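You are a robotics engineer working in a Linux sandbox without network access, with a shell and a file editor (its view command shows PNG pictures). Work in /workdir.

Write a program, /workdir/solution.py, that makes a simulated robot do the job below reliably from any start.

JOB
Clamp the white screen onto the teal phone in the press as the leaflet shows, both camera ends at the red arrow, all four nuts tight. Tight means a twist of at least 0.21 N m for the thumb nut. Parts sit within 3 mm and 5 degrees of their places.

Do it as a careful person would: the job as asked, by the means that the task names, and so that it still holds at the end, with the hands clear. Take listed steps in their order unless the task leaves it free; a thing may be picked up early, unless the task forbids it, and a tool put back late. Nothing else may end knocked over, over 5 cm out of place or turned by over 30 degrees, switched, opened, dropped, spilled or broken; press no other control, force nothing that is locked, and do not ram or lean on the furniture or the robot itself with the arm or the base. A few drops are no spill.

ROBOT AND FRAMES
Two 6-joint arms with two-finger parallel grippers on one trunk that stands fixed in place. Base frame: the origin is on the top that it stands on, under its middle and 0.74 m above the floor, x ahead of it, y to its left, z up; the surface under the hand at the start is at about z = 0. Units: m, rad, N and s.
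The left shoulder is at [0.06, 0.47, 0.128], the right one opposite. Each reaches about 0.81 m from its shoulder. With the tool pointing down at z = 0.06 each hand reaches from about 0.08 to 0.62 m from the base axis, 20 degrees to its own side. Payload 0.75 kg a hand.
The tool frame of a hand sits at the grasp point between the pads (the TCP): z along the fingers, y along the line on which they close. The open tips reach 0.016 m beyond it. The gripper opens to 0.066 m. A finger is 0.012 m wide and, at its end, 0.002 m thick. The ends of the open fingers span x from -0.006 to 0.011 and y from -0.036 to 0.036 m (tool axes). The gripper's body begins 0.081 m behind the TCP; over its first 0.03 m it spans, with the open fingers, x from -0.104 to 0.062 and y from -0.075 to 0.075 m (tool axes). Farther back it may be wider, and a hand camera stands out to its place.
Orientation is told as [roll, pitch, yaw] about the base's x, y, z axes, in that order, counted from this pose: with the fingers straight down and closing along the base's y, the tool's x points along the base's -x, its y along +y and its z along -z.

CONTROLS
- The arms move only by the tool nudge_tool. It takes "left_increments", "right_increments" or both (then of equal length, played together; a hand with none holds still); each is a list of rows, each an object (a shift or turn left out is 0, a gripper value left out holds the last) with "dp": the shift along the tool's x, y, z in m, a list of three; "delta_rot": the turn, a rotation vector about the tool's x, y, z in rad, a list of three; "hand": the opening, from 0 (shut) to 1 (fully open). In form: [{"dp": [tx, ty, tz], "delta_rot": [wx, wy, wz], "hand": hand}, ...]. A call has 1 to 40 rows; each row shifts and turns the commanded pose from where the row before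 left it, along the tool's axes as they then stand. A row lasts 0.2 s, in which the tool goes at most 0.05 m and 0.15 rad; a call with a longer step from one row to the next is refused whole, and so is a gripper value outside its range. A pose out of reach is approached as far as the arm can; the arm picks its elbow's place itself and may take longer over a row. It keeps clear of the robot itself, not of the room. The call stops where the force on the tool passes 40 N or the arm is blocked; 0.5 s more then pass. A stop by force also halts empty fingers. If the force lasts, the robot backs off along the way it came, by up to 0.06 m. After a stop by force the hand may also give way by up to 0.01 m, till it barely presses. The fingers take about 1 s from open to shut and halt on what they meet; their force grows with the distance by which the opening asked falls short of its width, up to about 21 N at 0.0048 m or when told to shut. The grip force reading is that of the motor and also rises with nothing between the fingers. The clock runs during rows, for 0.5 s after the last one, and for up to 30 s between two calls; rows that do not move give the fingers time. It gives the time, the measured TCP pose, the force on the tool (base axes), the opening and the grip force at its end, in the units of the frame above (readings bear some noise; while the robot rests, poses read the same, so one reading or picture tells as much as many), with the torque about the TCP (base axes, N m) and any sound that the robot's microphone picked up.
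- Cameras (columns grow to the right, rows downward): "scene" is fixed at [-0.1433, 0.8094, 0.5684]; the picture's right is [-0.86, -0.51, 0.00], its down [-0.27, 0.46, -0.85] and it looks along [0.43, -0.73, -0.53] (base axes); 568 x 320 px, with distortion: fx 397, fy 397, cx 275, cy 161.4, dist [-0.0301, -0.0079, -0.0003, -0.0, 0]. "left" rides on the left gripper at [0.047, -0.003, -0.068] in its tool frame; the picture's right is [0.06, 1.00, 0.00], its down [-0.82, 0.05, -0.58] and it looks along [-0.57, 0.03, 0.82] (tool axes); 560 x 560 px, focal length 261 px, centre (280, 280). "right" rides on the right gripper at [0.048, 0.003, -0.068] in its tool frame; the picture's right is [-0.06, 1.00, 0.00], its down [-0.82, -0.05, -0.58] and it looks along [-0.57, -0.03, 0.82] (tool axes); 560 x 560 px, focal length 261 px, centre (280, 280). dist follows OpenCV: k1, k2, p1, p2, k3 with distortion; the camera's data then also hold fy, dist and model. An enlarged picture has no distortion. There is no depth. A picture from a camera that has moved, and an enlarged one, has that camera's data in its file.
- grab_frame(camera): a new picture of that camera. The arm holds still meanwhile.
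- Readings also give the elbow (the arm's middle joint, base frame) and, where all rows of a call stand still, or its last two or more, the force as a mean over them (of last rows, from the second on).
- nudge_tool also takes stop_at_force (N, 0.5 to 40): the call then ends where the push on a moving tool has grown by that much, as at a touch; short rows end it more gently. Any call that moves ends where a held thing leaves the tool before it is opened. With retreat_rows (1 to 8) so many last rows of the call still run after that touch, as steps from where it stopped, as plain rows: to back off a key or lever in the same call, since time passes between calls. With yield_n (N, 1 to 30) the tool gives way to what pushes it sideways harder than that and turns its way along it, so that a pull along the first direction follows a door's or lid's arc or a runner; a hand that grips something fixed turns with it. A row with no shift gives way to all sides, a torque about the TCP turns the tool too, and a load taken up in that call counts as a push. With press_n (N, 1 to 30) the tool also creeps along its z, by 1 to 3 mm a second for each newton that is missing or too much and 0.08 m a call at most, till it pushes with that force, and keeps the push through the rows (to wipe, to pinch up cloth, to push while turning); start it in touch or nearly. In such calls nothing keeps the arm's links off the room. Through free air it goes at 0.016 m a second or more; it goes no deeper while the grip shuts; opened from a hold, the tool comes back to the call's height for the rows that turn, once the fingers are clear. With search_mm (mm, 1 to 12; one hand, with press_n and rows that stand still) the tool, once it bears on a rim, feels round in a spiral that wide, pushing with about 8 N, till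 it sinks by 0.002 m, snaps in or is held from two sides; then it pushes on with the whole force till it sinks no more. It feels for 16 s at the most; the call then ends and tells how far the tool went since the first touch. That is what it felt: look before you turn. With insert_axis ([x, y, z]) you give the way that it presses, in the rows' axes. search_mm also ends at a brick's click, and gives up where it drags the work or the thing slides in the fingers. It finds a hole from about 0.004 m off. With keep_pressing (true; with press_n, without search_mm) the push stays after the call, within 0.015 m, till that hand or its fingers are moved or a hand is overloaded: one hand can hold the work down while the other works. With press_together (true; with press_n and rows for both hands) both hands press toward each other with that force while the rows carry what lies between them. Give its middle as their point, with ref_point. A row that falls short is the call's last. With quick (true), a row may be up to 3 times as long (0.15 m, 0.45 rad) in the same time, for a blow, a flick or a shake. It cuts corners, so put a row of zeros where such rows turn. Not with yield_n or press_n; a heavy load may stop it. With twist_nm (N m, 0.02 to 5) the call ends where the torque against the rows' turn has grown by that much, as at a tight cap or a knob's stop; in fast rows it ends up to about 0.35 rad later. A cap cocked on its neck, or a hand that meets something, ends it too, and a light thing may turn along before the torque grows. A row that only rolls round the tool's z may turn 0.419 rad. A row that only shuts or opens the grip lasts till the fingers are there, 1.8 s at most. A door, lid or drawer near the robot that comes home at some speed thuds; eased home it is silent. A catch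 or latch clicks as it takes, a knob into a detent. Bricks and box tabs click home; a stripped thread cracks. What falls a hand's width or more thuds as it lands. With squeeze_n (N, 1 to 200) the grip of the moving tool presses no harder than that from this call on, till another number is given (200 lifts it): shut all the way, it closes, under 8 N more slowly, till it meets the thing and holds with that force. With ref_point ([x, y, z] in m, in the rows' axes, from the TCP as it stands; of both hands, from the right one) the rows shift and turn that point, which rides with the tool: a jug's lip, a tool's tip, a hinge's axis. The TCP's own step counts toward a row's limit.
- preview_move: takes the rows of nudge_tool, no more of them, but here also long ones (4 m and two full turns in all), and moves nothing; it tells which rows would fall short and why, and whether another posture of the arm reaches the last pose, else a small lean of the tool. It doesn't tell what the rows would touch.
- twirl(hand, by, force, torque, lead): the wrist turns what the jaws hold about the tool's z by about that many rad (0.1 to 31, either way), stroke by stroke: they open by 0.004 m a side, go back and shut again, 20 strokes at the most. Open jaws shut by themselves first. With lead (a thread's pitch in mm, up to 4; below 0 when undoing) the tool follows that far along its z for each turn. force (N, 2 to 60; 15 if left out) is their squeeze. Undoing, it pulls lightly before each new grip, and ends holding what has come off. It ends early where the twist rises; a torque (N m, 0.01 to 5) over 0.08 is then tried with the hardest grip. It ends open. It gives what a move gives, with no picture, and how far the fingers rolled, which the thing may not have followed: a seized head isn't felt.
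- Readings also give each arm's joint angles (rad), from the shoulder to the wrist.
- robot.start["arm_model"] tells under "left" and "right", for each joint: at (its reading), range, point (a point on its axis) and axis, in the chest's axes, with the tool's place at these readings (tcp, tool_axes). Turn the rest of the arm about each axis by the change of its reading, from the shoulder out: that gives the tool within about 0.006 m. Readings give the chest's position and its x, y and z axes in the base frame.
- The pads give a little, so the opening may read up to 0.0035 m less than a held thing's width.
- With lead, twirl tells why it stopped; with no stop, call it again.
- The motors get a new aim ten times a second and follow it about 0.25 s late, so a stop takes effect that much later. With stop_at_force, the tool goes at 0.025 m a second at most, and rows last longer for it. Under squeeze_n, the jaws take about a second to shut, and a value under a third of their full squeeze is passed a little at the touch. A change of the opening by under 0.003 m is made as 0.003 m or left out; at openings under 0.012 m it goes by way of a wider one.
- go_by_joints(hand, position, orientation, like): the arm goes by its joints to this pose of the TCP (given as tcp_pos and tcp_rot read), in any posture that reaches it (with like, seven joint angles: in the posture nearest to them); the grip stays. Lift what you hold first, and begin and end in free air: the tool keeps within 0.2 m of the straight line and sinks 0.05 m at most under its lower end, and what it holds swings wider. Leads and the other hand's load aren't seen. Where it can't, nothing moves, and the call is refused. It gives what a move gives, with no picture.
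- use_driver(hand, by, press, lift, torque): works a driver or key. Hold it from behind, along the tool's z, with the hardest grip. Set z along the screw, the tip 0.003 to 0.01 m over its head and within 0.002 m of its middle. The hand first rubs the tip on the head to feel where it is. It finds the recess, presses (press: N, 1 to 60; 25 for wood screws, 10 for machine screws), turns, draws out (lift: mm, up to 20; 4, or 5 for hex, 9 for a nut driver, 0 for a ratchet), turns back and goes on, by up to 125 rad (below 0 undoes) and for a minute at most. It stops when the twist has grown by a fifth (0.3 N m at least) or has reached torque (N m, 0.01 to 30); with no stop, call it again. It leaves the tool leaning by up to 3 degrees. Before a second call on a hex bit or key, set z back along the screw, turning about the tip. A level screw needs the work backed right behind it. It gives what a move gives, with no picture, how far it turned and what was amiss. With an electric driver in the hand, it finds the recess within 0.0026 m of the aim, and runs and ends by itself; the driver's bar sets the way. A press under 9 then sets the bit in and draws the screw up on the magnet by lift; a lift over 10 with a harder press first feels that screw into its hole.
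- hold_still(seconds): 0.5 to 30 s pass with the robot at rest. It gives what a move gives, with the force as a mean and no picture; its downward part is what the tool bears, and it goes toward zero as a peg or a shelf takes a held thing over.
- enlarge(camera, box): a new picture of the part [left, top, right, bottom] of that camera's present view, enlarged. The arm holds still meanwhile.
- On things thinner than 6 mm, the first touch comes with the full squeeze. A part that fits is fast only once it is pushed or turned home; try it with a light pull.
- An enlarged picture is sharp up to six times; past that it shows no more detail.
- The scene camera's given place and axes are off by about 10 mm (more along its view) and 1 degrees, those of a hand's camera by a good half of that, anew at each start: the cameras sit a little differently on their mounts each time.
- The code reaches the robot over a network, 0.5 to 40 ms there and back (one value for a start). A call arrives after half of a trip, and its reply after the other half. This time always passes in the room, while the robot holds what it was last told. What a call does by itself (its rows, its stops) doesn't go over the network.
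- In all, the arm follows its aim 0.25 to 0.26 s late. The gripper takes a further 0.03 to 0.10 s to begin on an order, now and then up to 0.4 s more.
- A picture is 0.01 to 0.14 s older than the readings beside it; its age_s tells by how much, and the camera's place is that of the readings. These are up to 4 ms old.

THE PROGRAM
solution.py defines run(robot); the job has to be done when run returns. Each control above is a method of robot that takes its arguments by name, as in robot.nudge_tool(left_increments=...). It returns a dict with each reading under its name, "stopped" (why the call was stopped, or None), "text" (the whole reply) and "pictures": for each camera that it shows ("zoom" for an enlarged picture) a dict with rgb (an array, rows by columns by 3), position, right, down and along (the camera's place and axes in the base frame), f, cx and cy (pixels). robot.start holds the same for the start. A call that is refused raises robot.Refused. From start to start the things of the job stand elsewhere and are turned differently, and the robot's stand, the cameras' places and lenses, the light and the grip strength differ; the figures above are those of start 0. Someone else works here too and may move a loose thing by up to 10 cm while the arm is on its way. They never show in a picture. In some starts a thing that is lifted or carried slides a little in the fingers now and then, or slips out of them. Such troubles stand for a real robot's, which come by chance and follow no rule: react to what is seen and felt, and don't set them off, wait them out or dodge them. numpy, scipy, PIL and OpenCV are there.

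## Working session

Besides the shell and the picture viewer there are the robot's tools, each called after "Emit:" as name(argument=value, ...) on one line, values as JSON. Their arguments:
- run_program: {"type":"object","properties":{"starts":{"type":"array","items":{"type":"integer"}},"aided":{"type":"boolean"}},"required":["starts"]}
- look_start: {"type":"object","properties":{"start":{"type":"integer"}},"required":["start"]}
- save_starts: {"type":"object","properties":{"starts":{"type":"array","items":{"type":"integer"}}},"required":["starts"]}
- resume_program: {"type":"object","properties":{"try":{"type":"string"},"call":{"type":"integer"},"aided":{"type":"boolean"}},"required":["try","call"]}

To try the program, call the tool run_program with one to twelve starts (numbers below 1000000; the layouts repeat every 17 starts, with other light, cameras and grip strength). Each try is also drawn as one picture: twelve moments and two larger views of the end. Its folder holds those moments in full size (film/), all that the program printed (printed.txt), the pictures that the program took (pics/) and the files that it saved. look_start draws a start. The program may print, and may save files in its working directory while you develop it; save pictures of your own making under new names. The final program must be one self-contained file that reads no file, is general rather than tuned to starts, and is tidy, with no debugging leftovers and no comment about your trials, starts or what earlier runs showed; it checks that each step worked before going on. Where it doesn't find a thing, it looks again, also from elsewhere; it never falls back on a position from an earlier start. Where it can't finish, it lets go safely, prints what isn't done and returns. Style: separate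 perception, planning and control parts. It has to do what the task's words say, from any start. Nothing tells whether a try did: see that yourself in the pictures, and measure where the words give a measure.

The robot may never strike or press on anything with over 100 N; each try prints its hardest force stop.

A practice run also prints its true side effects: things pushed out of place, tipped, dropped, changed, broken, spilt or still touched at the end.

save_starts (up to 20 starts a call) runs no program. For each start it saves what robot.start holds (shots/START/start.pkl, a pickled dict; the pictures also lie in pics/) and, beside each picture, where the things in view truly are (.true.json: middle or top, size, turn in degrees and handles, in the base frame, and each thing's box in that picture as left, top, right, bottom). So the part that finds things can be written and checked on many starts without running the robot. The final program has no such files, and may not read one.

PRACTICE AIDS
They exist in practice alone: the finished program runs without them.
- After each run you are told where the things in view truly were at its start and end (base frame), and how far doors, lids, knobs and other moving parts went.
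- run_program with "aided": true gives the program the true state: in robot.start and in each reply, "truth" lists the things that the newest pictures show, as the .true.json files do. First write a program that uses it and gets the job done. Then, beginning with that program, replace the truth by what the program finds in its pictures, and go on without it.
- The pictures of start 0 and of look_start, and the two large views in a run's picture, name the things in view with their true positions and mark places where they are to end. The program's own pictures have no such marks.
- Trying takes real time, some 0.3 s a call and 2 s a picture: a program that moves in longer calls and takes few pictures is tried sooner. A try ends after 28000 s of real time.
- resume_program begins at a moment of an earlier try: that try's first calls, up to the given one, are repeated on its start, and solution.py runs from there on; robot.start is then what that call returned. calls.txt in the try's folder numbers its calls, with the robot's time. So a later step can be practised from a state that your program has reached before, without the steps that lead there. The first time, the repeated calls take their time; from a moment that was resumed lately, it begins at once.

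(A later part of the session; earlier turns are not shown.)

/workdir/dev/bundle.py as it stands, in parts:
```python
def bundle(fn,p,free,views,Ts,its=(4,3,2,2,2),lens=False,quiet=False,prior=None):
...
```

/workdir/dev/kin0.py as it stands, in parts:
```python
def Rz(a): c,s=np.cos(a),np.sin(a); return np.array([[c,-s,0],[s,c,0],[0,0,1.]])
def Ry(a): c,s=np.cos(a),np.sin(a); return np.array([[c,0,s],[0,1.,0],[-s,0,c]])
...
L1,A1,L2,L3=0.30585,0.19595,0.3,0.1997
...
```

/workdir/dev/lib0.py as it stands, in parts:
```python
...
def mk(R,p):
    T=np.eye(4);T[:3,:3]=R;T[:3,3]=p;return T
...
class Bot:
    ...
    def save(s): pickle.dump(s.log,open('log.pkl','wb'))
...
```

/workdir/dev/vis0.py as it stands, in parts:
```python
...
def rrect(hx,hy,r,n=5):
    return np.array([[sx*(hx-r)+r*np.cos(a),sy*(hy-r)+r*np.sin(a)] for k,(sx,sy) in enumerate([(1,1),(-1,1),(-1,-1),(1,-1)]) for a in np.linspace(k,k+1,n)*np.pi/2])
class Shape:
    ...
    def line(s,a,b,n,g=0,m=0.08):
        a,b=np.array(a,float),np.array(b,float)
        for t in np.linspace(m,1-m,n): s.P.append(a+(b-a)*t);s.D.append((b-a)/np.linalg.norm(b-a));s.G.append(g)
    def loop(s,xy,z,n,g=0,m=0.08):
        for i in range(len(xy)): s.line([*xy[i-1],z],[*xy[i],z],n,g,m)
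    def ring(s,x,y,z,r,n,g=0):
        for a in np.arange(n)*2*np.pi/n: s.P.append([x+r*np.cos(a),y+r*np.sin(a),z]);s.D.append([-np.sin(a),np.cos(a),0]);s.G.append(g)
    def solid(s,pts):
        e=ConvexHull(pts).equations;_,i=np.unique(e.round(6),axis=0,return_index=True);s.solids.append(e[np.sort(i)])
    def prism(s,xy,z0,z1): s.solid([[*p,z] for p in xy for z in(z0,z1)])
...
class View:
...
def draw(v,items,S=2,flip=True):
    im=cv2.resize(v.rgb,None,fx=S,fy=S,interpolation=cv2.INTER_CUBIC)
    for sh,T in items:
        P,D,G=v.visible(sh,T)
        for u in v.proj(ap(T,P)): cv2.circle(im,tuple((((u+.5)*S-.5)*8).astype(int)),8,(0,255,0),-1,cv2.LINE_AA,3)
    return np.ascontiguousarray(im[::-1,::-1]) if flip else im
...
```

View /workdir/tmp/a.png

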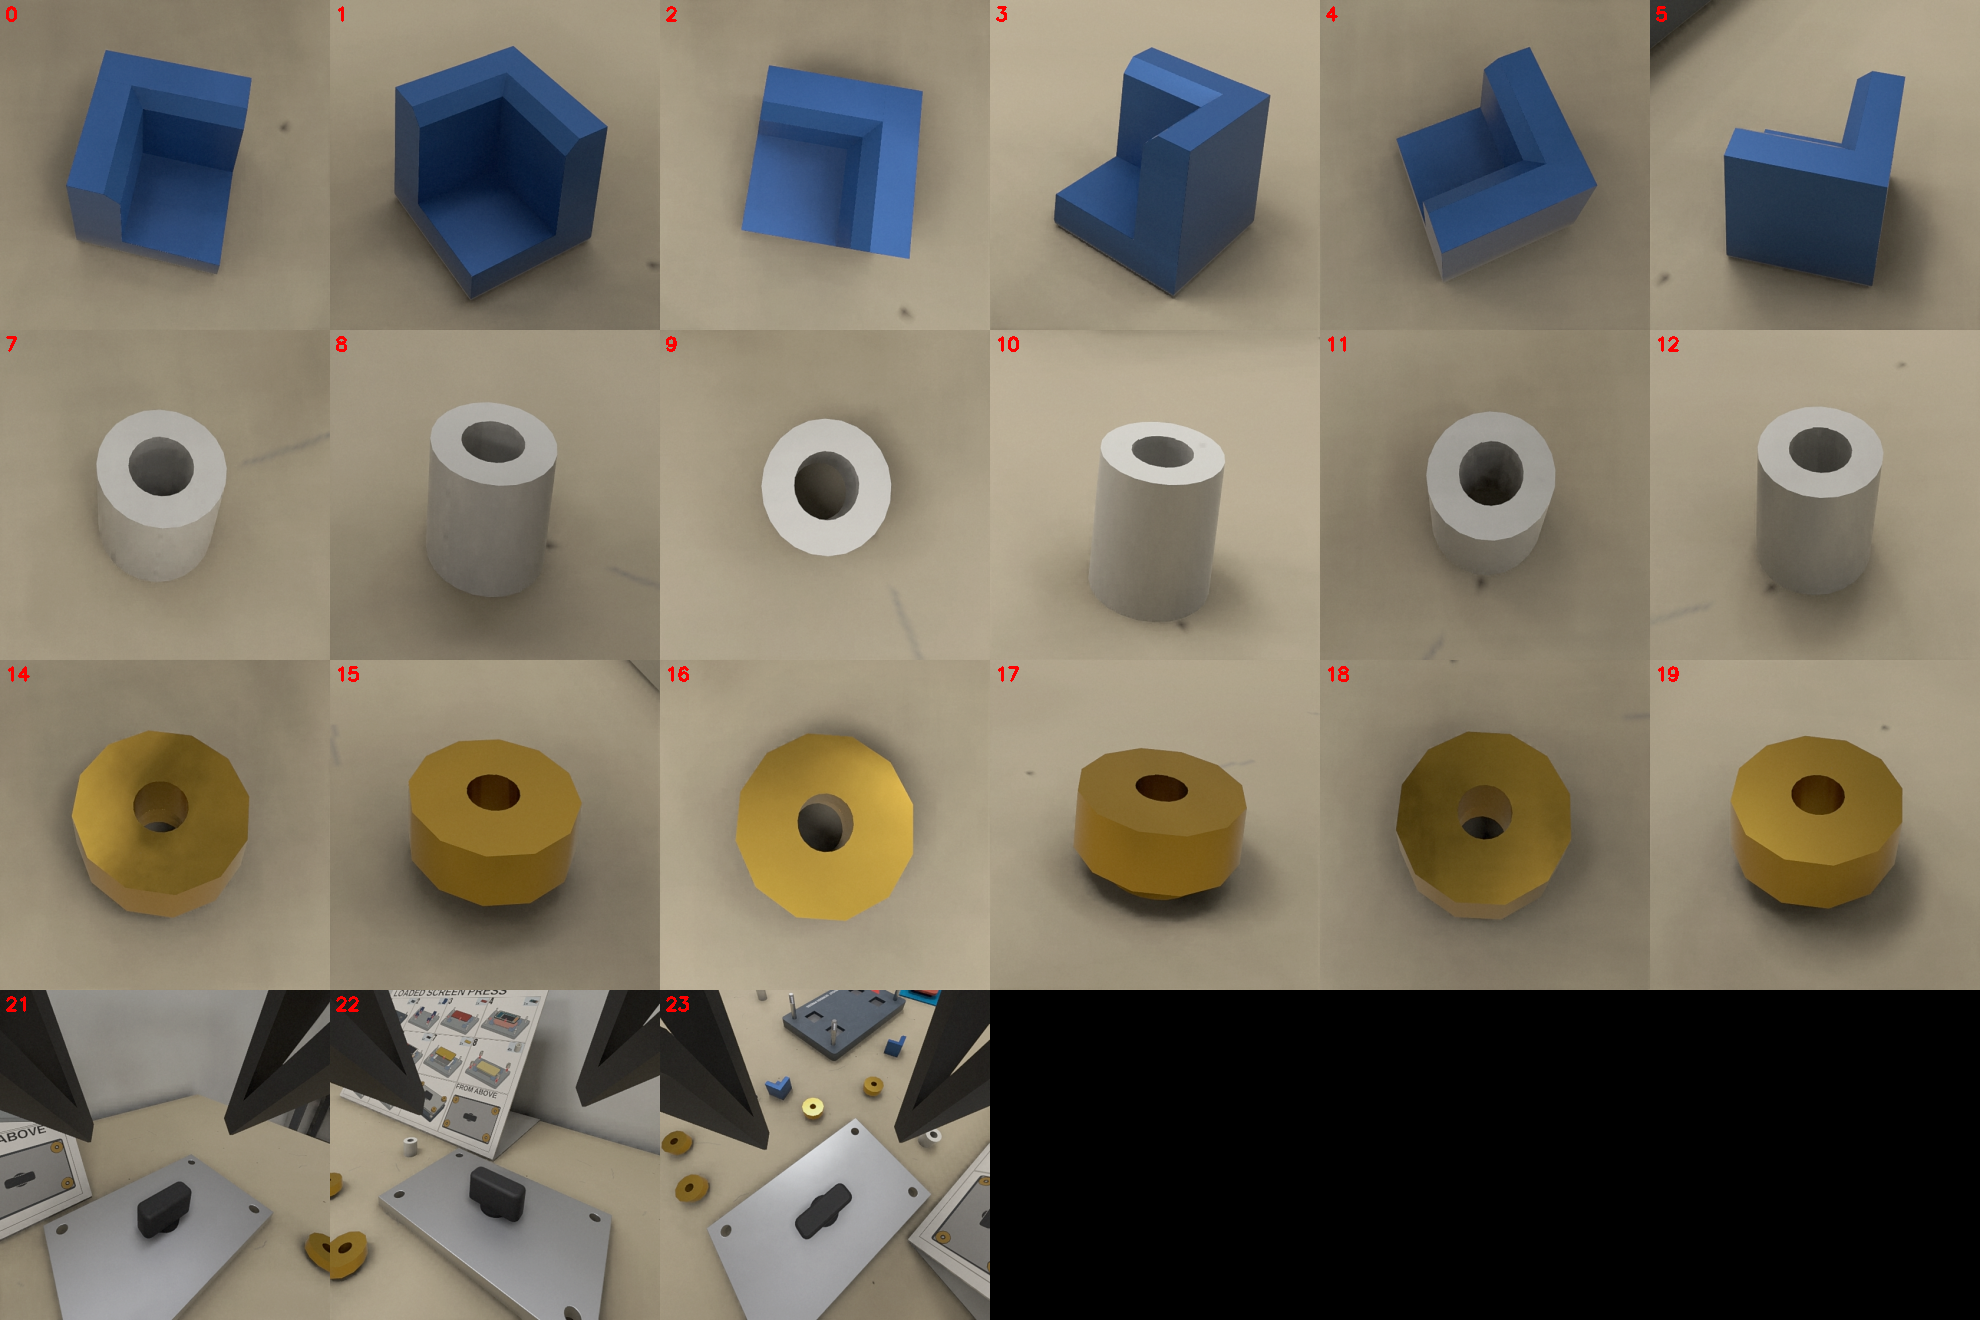

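View /workdir/tmp/b.png

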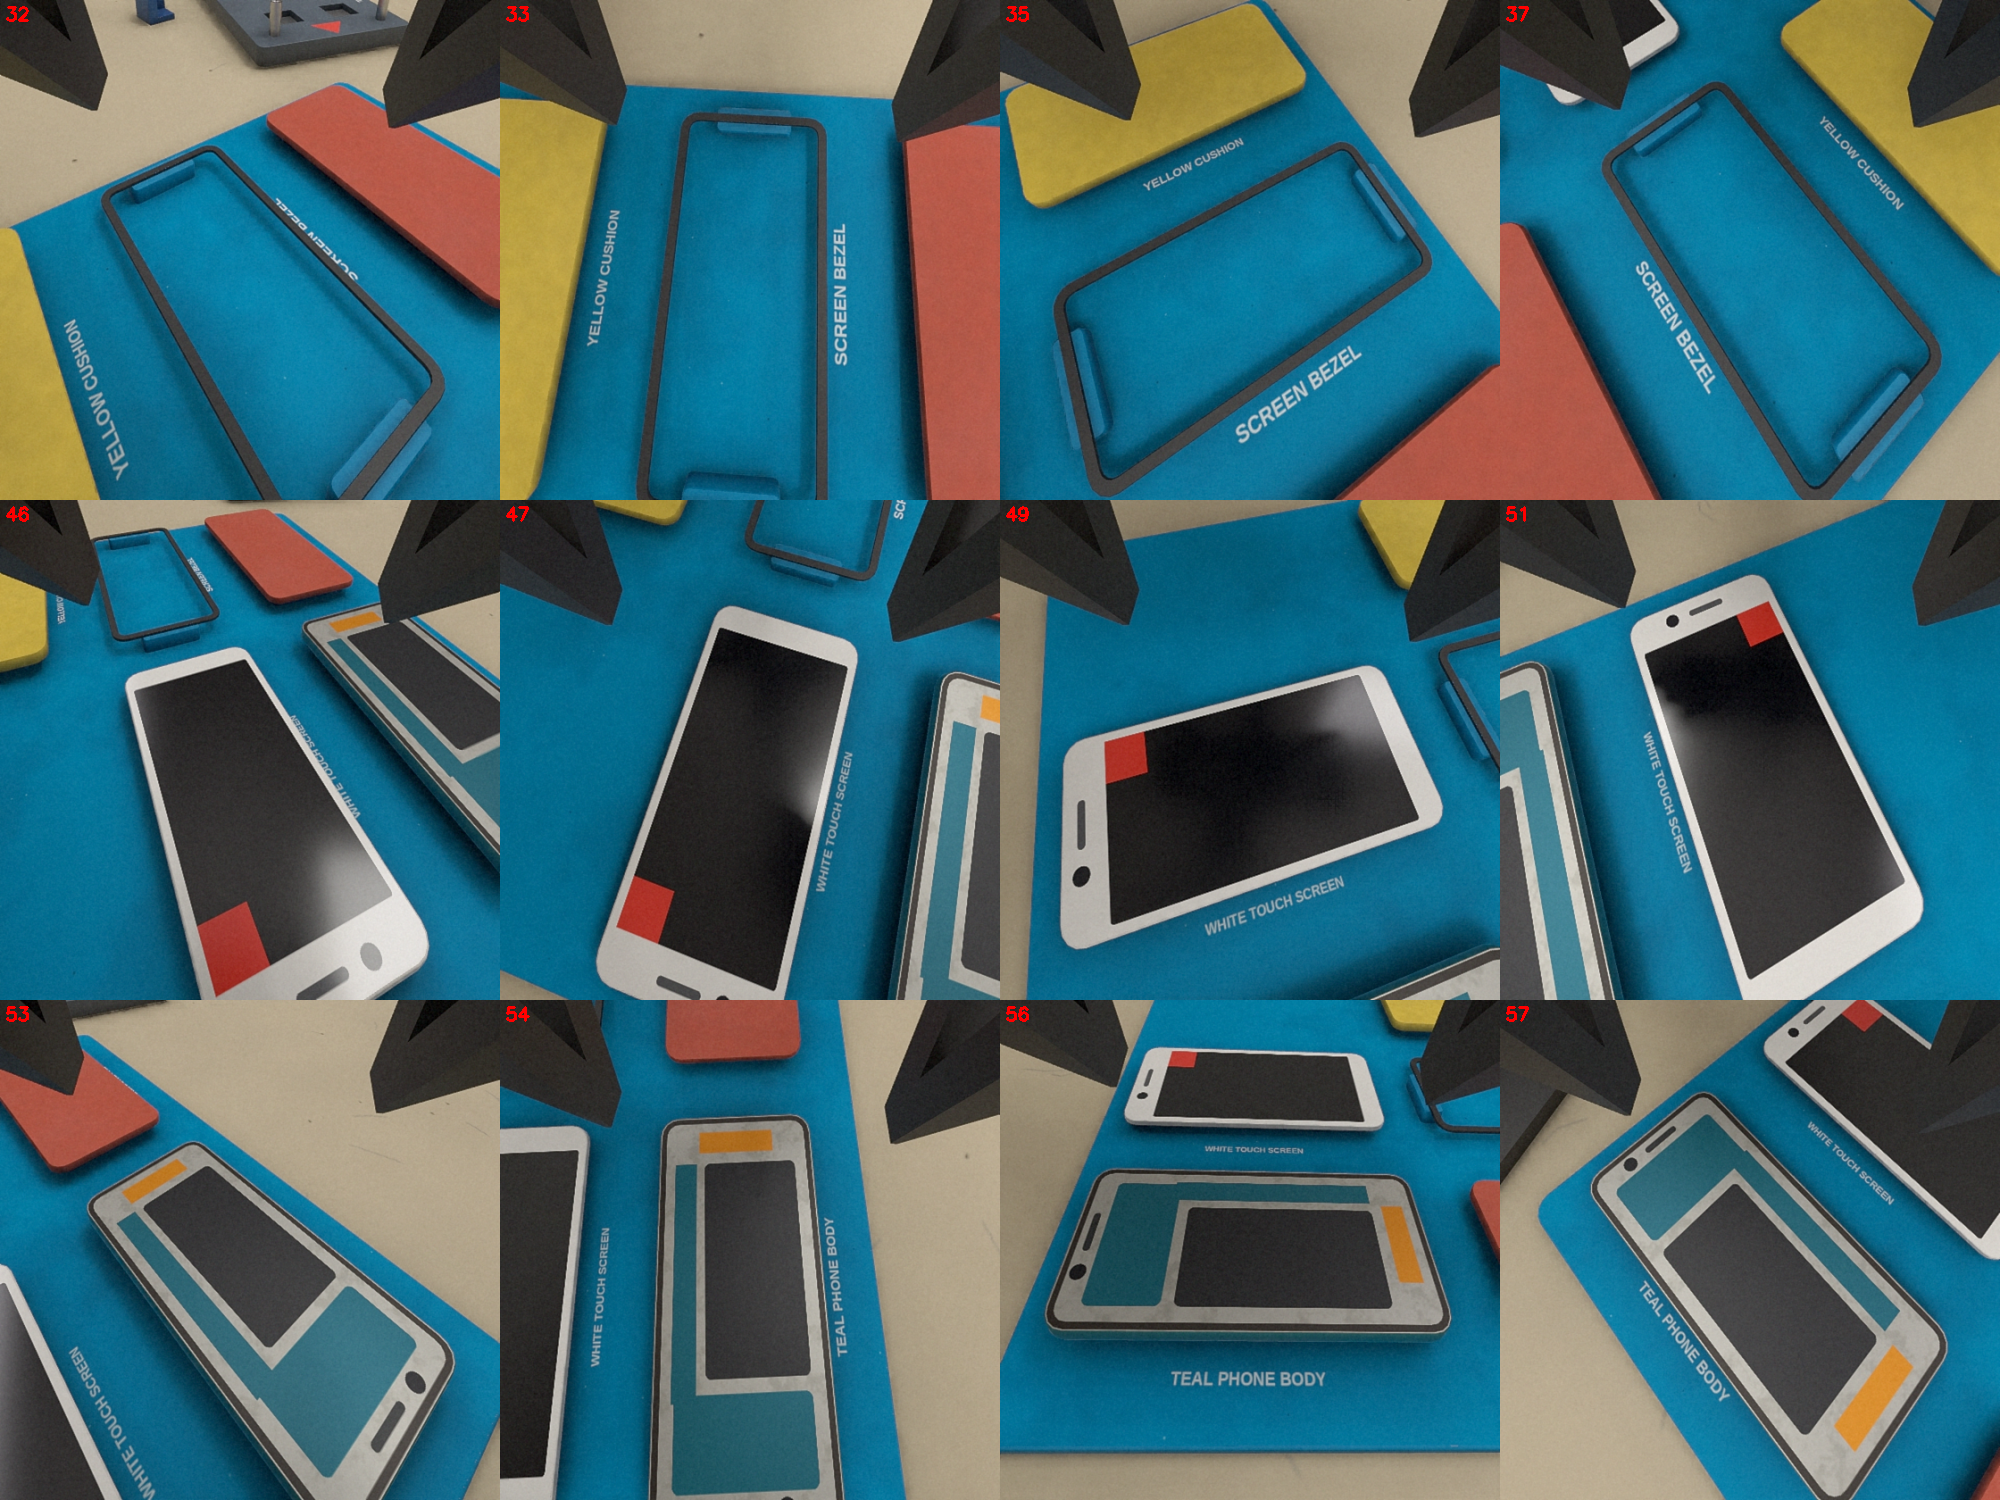

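```bash
cd /workdir; cat > tmp/a13.py <<'E'
for f in('lib0','kin0','vis0','bundle'): exec(open(f'/workdir/dev/{f}.py').read())
log=pickle.load(open('runs/008_start9/log.pkl','rb'))
def block(p):
    h,top,fl,w,cw,cz,bz=np.array(p)*1e-3;s=Shape();a=h-w;b=a+cw;z=top-cz
    s.loop([[h,h],[-h,h],[-h,b],[b,b],[b,-h],[h,-h]],top,6,0,.15)
    s.line([-h,a,z],[a,a,z],8,1);s.line([a,-h,z],[a,a,z],8,1)
    s.line([-h,a,fl],[a,a,fl],6,2);s.line([a,-h,fl],[a,a,fl],6,2);s.line([-h,-h,fl],[a,-h,fl],8,3);s.line([-h,-h,fl],[-h,a,fl],8,3)
    for x,y,z0,z1 in((h,h,bz,top),(-h,h,bz,top),(h,-h,bz,top),(-h,-h,bz,fl),(-h,a,fl,z),(a,-h,fl,z)): s.line([x,y,z0],[x,y,z1],6,4,.15)
    s.loop([[h,h],[-h,h],[-h,-h],[h,-h]],bz,8,5)
    s.prism([[h,h],[-h,h],[-h,-h],[h,-h]],0,fl)
    pr=[(h,0),(h,top),(b,top),(a,z),(a,0)]
    s.solid([[u,y,v] for u,v in pr for y in(-h,h)]);s.solid([[y,u,v] for u,v in pr for y in(-h,h)])
    return s
def circ(r,n,ph=0): return np.array([[r*np.cos(a),r*np.sin(a)] for a in (np.arange(n)+ph)*2*np.pi/n])
def sleeve(p):
    R,top,r=np.array(p)*1e-3;s=Shape();s.ring(0,0,top,R,32,0);s.ring(0,0,top,r,20,1);s.ring(0,0,0,R,32,2);s.rod(0,0,R,.002,top-.002,10,3);s.prism(circ(R,32),0,top);return s
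def nut(p):
    R,top,r,z=np.array(p)*1e-3;s=Shape();s.loop(circ(R,12),top,3,0,.25);s.ring(0,0,top,r,20,1);s.loop(circ(R,12),z,3,2,.25);s.prism(circ(R,12),z,top);return s
def rloop(s,hx,hy,r,z,g,cx=0,cy=0,n=(24,12)):
    for k in(1,-1): s.line([cx-hx+r,cy+k*hy,z],[cx+hx-r,cy+k*hy,z],n[0],g,.02);s.line([cx+k*hx,cy-hy+r,z],[cx+k*hx,cy+hy-r,z],n[1],g,.02)
def plate(p):
    hx,hy,top,sx,sy,r,bx,by,bt,bb=np.array(p)*1e-3;s=Shape();rloop(s,hx,hy,.004,top,0);rloop(s,hx,hy,.004,0,3)
    for i in(1,-1):
        for j in(1,-1): s.ring(i*sx,j*sy,top,r,12,1)
    s.prism(rrect(hx,hy,.002),0,top);s.prism(rrect(bx,by,.003),top,bt);rloop(s,bx,by,.005,bt,2,n=(10,3));return s
def flat(p):
    hx,hy,th,r=np.array(p[:4])*1e-3;s=Shape();rloop(s,hx,hy,r,.011+th,0);rloop(s,hx,hy,r,.011,1)
    for sx in(1,-1):
        for sy in(1,-1):
            for a in(.5,.785,1.07): s.P.append([sx*(hx-r+r*np.cos(a)),sy*(hy-r+r*np.sin(a)),.011+th]);s.D.append([-sx*np.sin(a),sy*np.cos(a),0]);s.G.append(2)
    if len(p)>4:
        x0,x1,y0,y1=np.array(p[4:8])*1e-3;rloop(s,(x1-x0)/2,(y1-y0)/2,.006,.011+th,3,(x0+x1)/2,(y0+y1)/2)
    s.prism(rrect(hx,hy,r),.011,.011+th);return s
jobs=dict(block=(block,[12,24,5.6,8,2.5,3,0.6],[0,2,3,4,5,6]),sleeve=(sleeve,[9,21,4.6],[1,2]),nut=(nut,[14,15,4.1,4],[2,3]),plate=(plate,[100,60,8,86,46,4.6,22,7,40,14],[1,2,3,4,5,6,7,8]),
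 pad=(flat,[62,29,4,7],[1,2,3]),cushion=(flat,[62,29,6,7],[1,2,3]),bezel=(flat,[62,29,2,7,-59,59,-26,26],[1,2,3,4,5,6,7]),screen=(flat,[62,29,3,7,-48,52,-26,26],[1,2,3,4,5,6,7]),phone=(flat,[62,29,6.5,7,-22,44,-22,13],[1,2,3,4,5,6,7]))
ims=[]
for name,(fn,p,free) in jobs.items():
    L=[l for l in log if l['tag']==name];V=[View(l['pic']) for l in L];sh=fn(p)
    if name in('block','nut'):
        def sc(a):
            return sum(fit(v,sh,inv(l['Tc'])@l['To']@mk(Rz(a),[0,0,0]),Rs=(25,12,5,3),prior=[1e5]*3+[1e4]*3)[1]['inl'] for v,l in zip(V,L))
        A=np.arange(4)*np.pi/2 if name=='block' else np.radians([0,15]);a=A[np.argmax([sc(a) for a in A])];print('yaw',np.degrees(a))
    else: a=0
    Ts=[fit(v,sh,inv(l['Tc'])@l['To']@mk(Rz(a),[0,0,0]),Rs=(25,15,10,6) if v.f>900 else (8,5),prior=[1e6]*3+[1e5]*3)[0] for v,l in zip(V,L)]
    print(name,end=' ');p,Ts=bundle(fn,p,free,V,Ts,its=(14,12,8,6,4,3,3) if V[0].f>900 else (8,6,5,4,3,2,2),prior=[1e4]*3+[1e5]*3)
    print('    pos',np.mean([(l['Tc']@T)[:3,3] for l,T in zip(L,Ts)],0)*1e3,np.std([(l['Tc']@T)[:3,3] for l,T in zip(L,Ts)],0)*1e3)
    k={'plate':1,'screen':4,'phone':4,'bezel':4}.get(name,3);ims.append(draw(V[k],[(fn(p),Ts[k])],S=1))
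Image.fromarray(np.vstack([np.hstack(ims[3*i:3*i+3]) for i in range(3)])).save('tmp/a.png')
E
time python3 tmp/a13.py
```

```text
yaw 0.0
block [12.01 24.    5.55  8.05  2.44  2.4   0.69] [0. 0. 0. 0.] inl 0.92 {0: (0.96, 0.09), 1: (0.92, 0.11), 2: (0.67, 0.24), 3: (0.98, 0.08), 4: (0.93, 0.11), 5: (0.8, 0.14)}
    pos [351.5488 -48.1344   0.1965] [0.3511 0.1978 0.1859]
sleeve [ 9.   21.08  4.51] [0. 0. 0. 0.] inl 0.81 {0: (0.83, 0.23), 1: (0.87, 0.17), 2: (0.55, 0.51), 3: (0.89, 0.12)}
    pos [ 169.462  -257.9462   -0.3019] [0.3363 1.0821 0.4217]
yaw 0.0
nut [14.   15.    4.29  4.93] [0. 0. 0. 0.] inl 0.98 {0: (1.0, 0.07), 1: (0.97, 0.18), 2: (0.95, 0.09)}
    pos [ 388.177  -135.0407    0.1913] [0.2911 0.4318 0.1009]
plate [100.    59.94  11.66  86.17  46.06   4.9   25.39   7.63  42.47  14.  ] [0. 0. 0. 0.] inl 0.88 {0: (0.96, 0.08), 1: (0.93, 0.21), 2: (0.83, 0.18), 3: (0.34, 1.07)}
    pos [ 470.315  -290.5249   -2.1001] [0.1156 0.074  0.2672]
pad [62.   29.06  4.01  7.24] [0. 0. 0. 0.] inl 0.63 {0: (0.68, 0.16), 1: (0.54, 0.28), 2: (0.35, 1.17)}
    pos [254.5616 173.4678   1.7313] [0.7849 1.0168 2.1162]
cushion [62.   29.12  6.31  7.42] [0. 0. 0. 0.] inl 0.50 {0: (0.54, 0.41), 1: (0.38, 1.04), 2: (0.35, 2.38)}
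    pos [416.7417 241.5789   0.5362] [1.5956 0.9026 1.3964]
bezel [ 62.    29.05   1.95   7.54 -59.77  58.2  -26.54  25.33] [0. 0. 0. 0.] inl 0.50 {0: (0.45, 0.96), 1: (0.18, 9.0), 2: (0.25, 1.83), 3: (0.62, 0.2)}
    pos [335.445  207.6102   1.4849] [0.902  1.0977 2.2098]
screen [ 62.    28.89   2.76   6.89 -47.93  52.03 -26.04  26.05] [0. 0. 0. 0.] inl 0.61 {0: (0.66, 0.14), 1: (0.37, 0.86), 2: (0.09, 9.0), 3: (0.68, 0.1)}
    pos [277.5051 344.9561   0.807 ] [0.4534 0.4357 0.4196]
phone [ 62.    29.06   6.62   7.51 -23.33  44.77 -22.48  14.47] [0. 0. 0. 0.] inl 0.65 {0: (0.73, 0.13), 1: (0.56, 0.3), 2: (0.26, 1.78), 3: (0.62, 0.19)}
    pos [196.5119 311.8816   0.1475] [0.1826 0.4564 0.6515]
real	0m3.858s
user	0m3.955s
sys	0m0.096s
```

View /workdir/tmp/a.png

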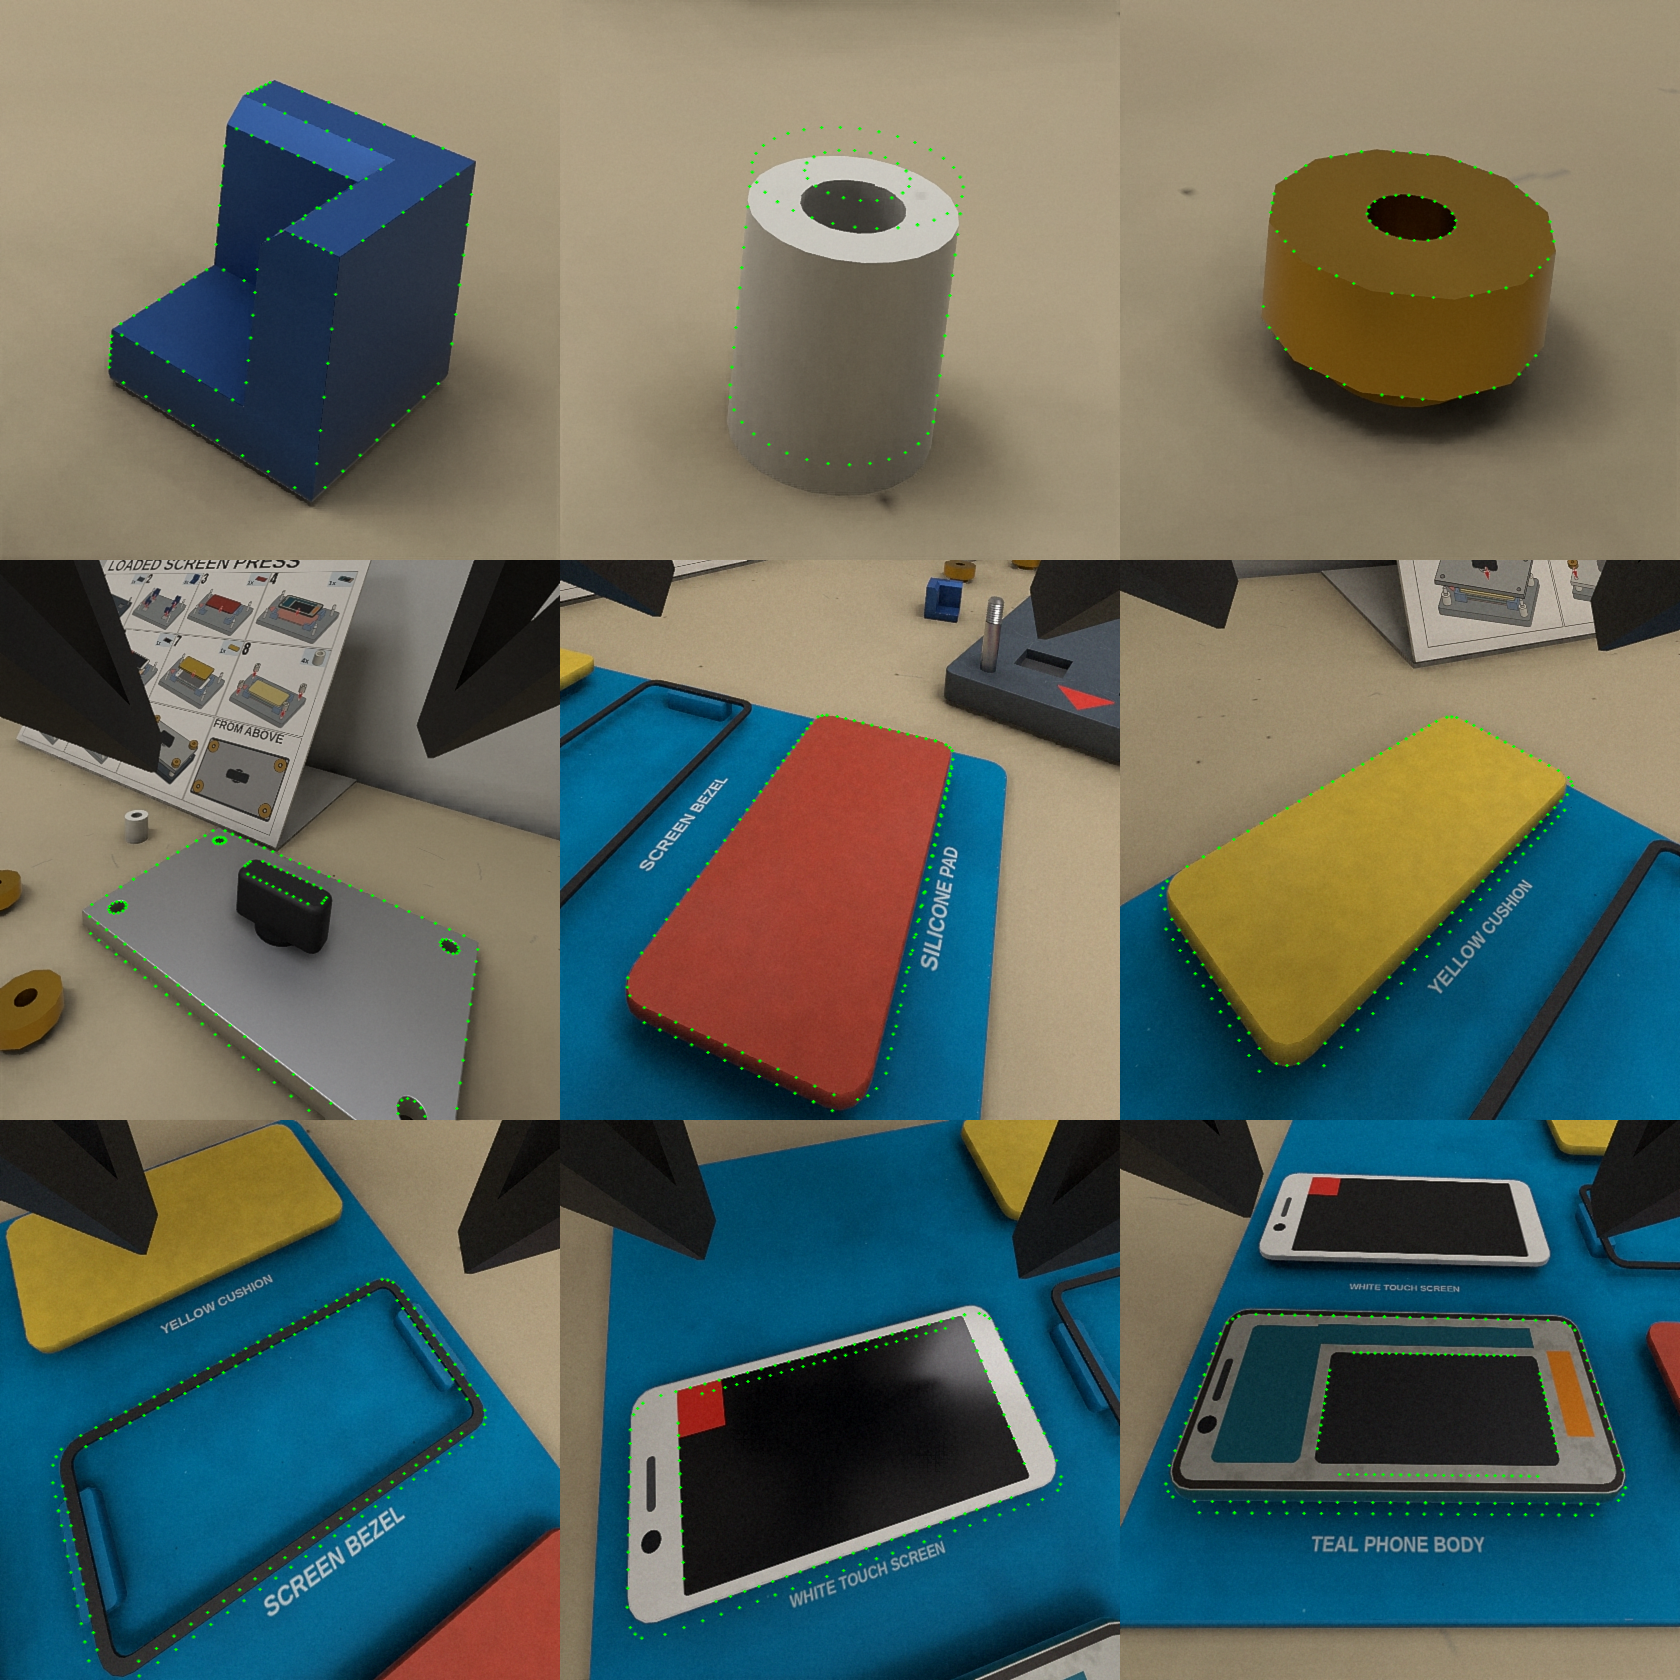

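```bash
cd /workdir
python3 - <<'E'
import json,numpy as np
for s in range(17):
    T=json.load(open(f'/workdir/shots/{s}/pics/000_scene.true.json'))['things'];t=T[0];a=np.radians(t['yaw']);R=np.array([[np.cos(a),-np.sin(a)],[np.sin(a),np.cos(a)]])
    o=[]
    for i,j in((1,1),(1,-1),(-1,-1),(-1,1)):
        p=np.array(t['centre'][:2])+R@[i*.086,j*.046];l,r=np.hypot(*(p-[.06,.47])),np.hypot(*(p-[.06,-.47]));o.append(f"{'L' if l<r else 'R'}{min(l,r):.3f}/{max(l,r):.2f} x{p[0]:.2f}")
    lf=[x['centre'][:2]+[x['yaw']]+x['size'] for c in('scene','left','right') for x in json.load(open(f'/workdir/shots/{s}/pics/000_{c}.true.json'))['things'] if 'leaflet' in x['name']]
    print(s,o,lf[:1])
E
python3 - <<'E'
import pickle
log=pickle.load(open('/workdir/runs/008_start9/log.pkl','rb'))
S={}
for l in log:
    for t in l['truth']: S[(t['name'],tuple(t['centre']))]=t
for k,t in S.items():
    if k[0] in('press leaflet','phone parts rest','thumb nut') or 'table' in k[0]: print(t)
print(set(k[0] for k in S))
E
```

```text
0 ['R0.558/0.65 x0.44', 'R0.509/0.59 x0.35', 'L0.463/0.67 x0.36', 'L0.534/0.70 x0.46'] []
1 ['L0.477/0.52 x0.23', 'L0.491/0.58 x0.31', 'R0.468/0.66 x0.36', 'R0.393/0.65 x0.28'] []
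2 ['R0.506/0.67 x0.41', 'R0.447/0.63 x0.32', 'L0.480/0.60 x0.32', 'L0.535/0.64 x0.41'] []
3 ['R0.471/0.52 x0.21', 'L0.480/0.55 x0.28', 'R0.512/0.65 x0.39', 'R0.420/0.67 x0.33'] []
4 ['R0.493/0.73 x0.44', 'R0.426/0.69 x0.35', 'L0.535/0.57 x0.35', 'L0.589/0.62 x0.44'] []
5 ['R0.411/0.56 x0.18', 'L0.471/0.49 x0.16', 'L0.494/0.59 x0.33', 'R0.524/0.58 x0.35'] []
6 ['R0.499/0.68 x0.41', 'R0.439/0.64 x0.32', 'L0.488/0.59 x0.32', 'L0.543/0.63 x0.41'] []
7 ['L0.569/0.58 x0.39', 'R0.501/0.64 x0.38', 'R0.427/0.56 x0.21', 'L0.476/0.52 x0.22'] []
8 ['R0.558/0.57 x0.38', 'R0.520/0.52 x0.28', 'L0.385/0.68 x0.30', 'L0.455/0.71 x0.39'] []
9 ['R0.411/0.64 x0.29', 'R0.357/0.63 x0.20', 'L0.457/0.51 x0.18', 'L0.479/0.55 x0.27'] []
10 ['R0.544/0.59 x0.38', 'L0.521/0.53 x0.29', 'L0.421/0.70 x0.35', 'L0.505/0.71 x0.44'] []
11 ['L0.488/0.58 x0.32', 'L0.542/0.63 x0.41', 'R0.494/0.68 x0.41', 'R0.435/0.64 x0.32'] []
12 ['R0.607/0.62 x0.45', 'R0.531/0.59 x0.36', 'L0.424/0.65 x0.31', 'L0.462/0.71 x0.40'] []
13 ['L0.537/0.61 x0.39', 'L0.592/0.67 x0.48', 'R0.561/0.73 x0.50', 'R0.488/0.69 x0.40'] []
14 ['L0.519/0.54 x0.31', 'L0.567/0.59 x0.40', 'R0.465/0.71 x0.40', 'R0.400/0.68 x0.31'] []
15 ['L0.402/0.65 x0.29', 'L0.472/0.68 x0.38', 'R0.516/0.59 x0.35', 'R0.485/0.54 x0.26'] []
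16 ['L0.603/0.67 x0.49', 'R0.596/0.67 x0.48', 'R0.495/0.57 x0.31', 'L0.492/0.58 x0.31'] []
{'name': 'thumb nut', 'centre': [0.388, -0.135, 0.008], 'size': [0.028, 0.028, 0.015], 'yaw': -144.0, 'tilt': 0, 'foot_top_z': [0.0, 0.015]}
{'white touch screen', 'corner block', 'press base', 'spacer sleeve', 'silicone pad', 'thumb nut', 'yellow cushion', 'screen bezel', 'teal phone body', 'pressure plate'}
```

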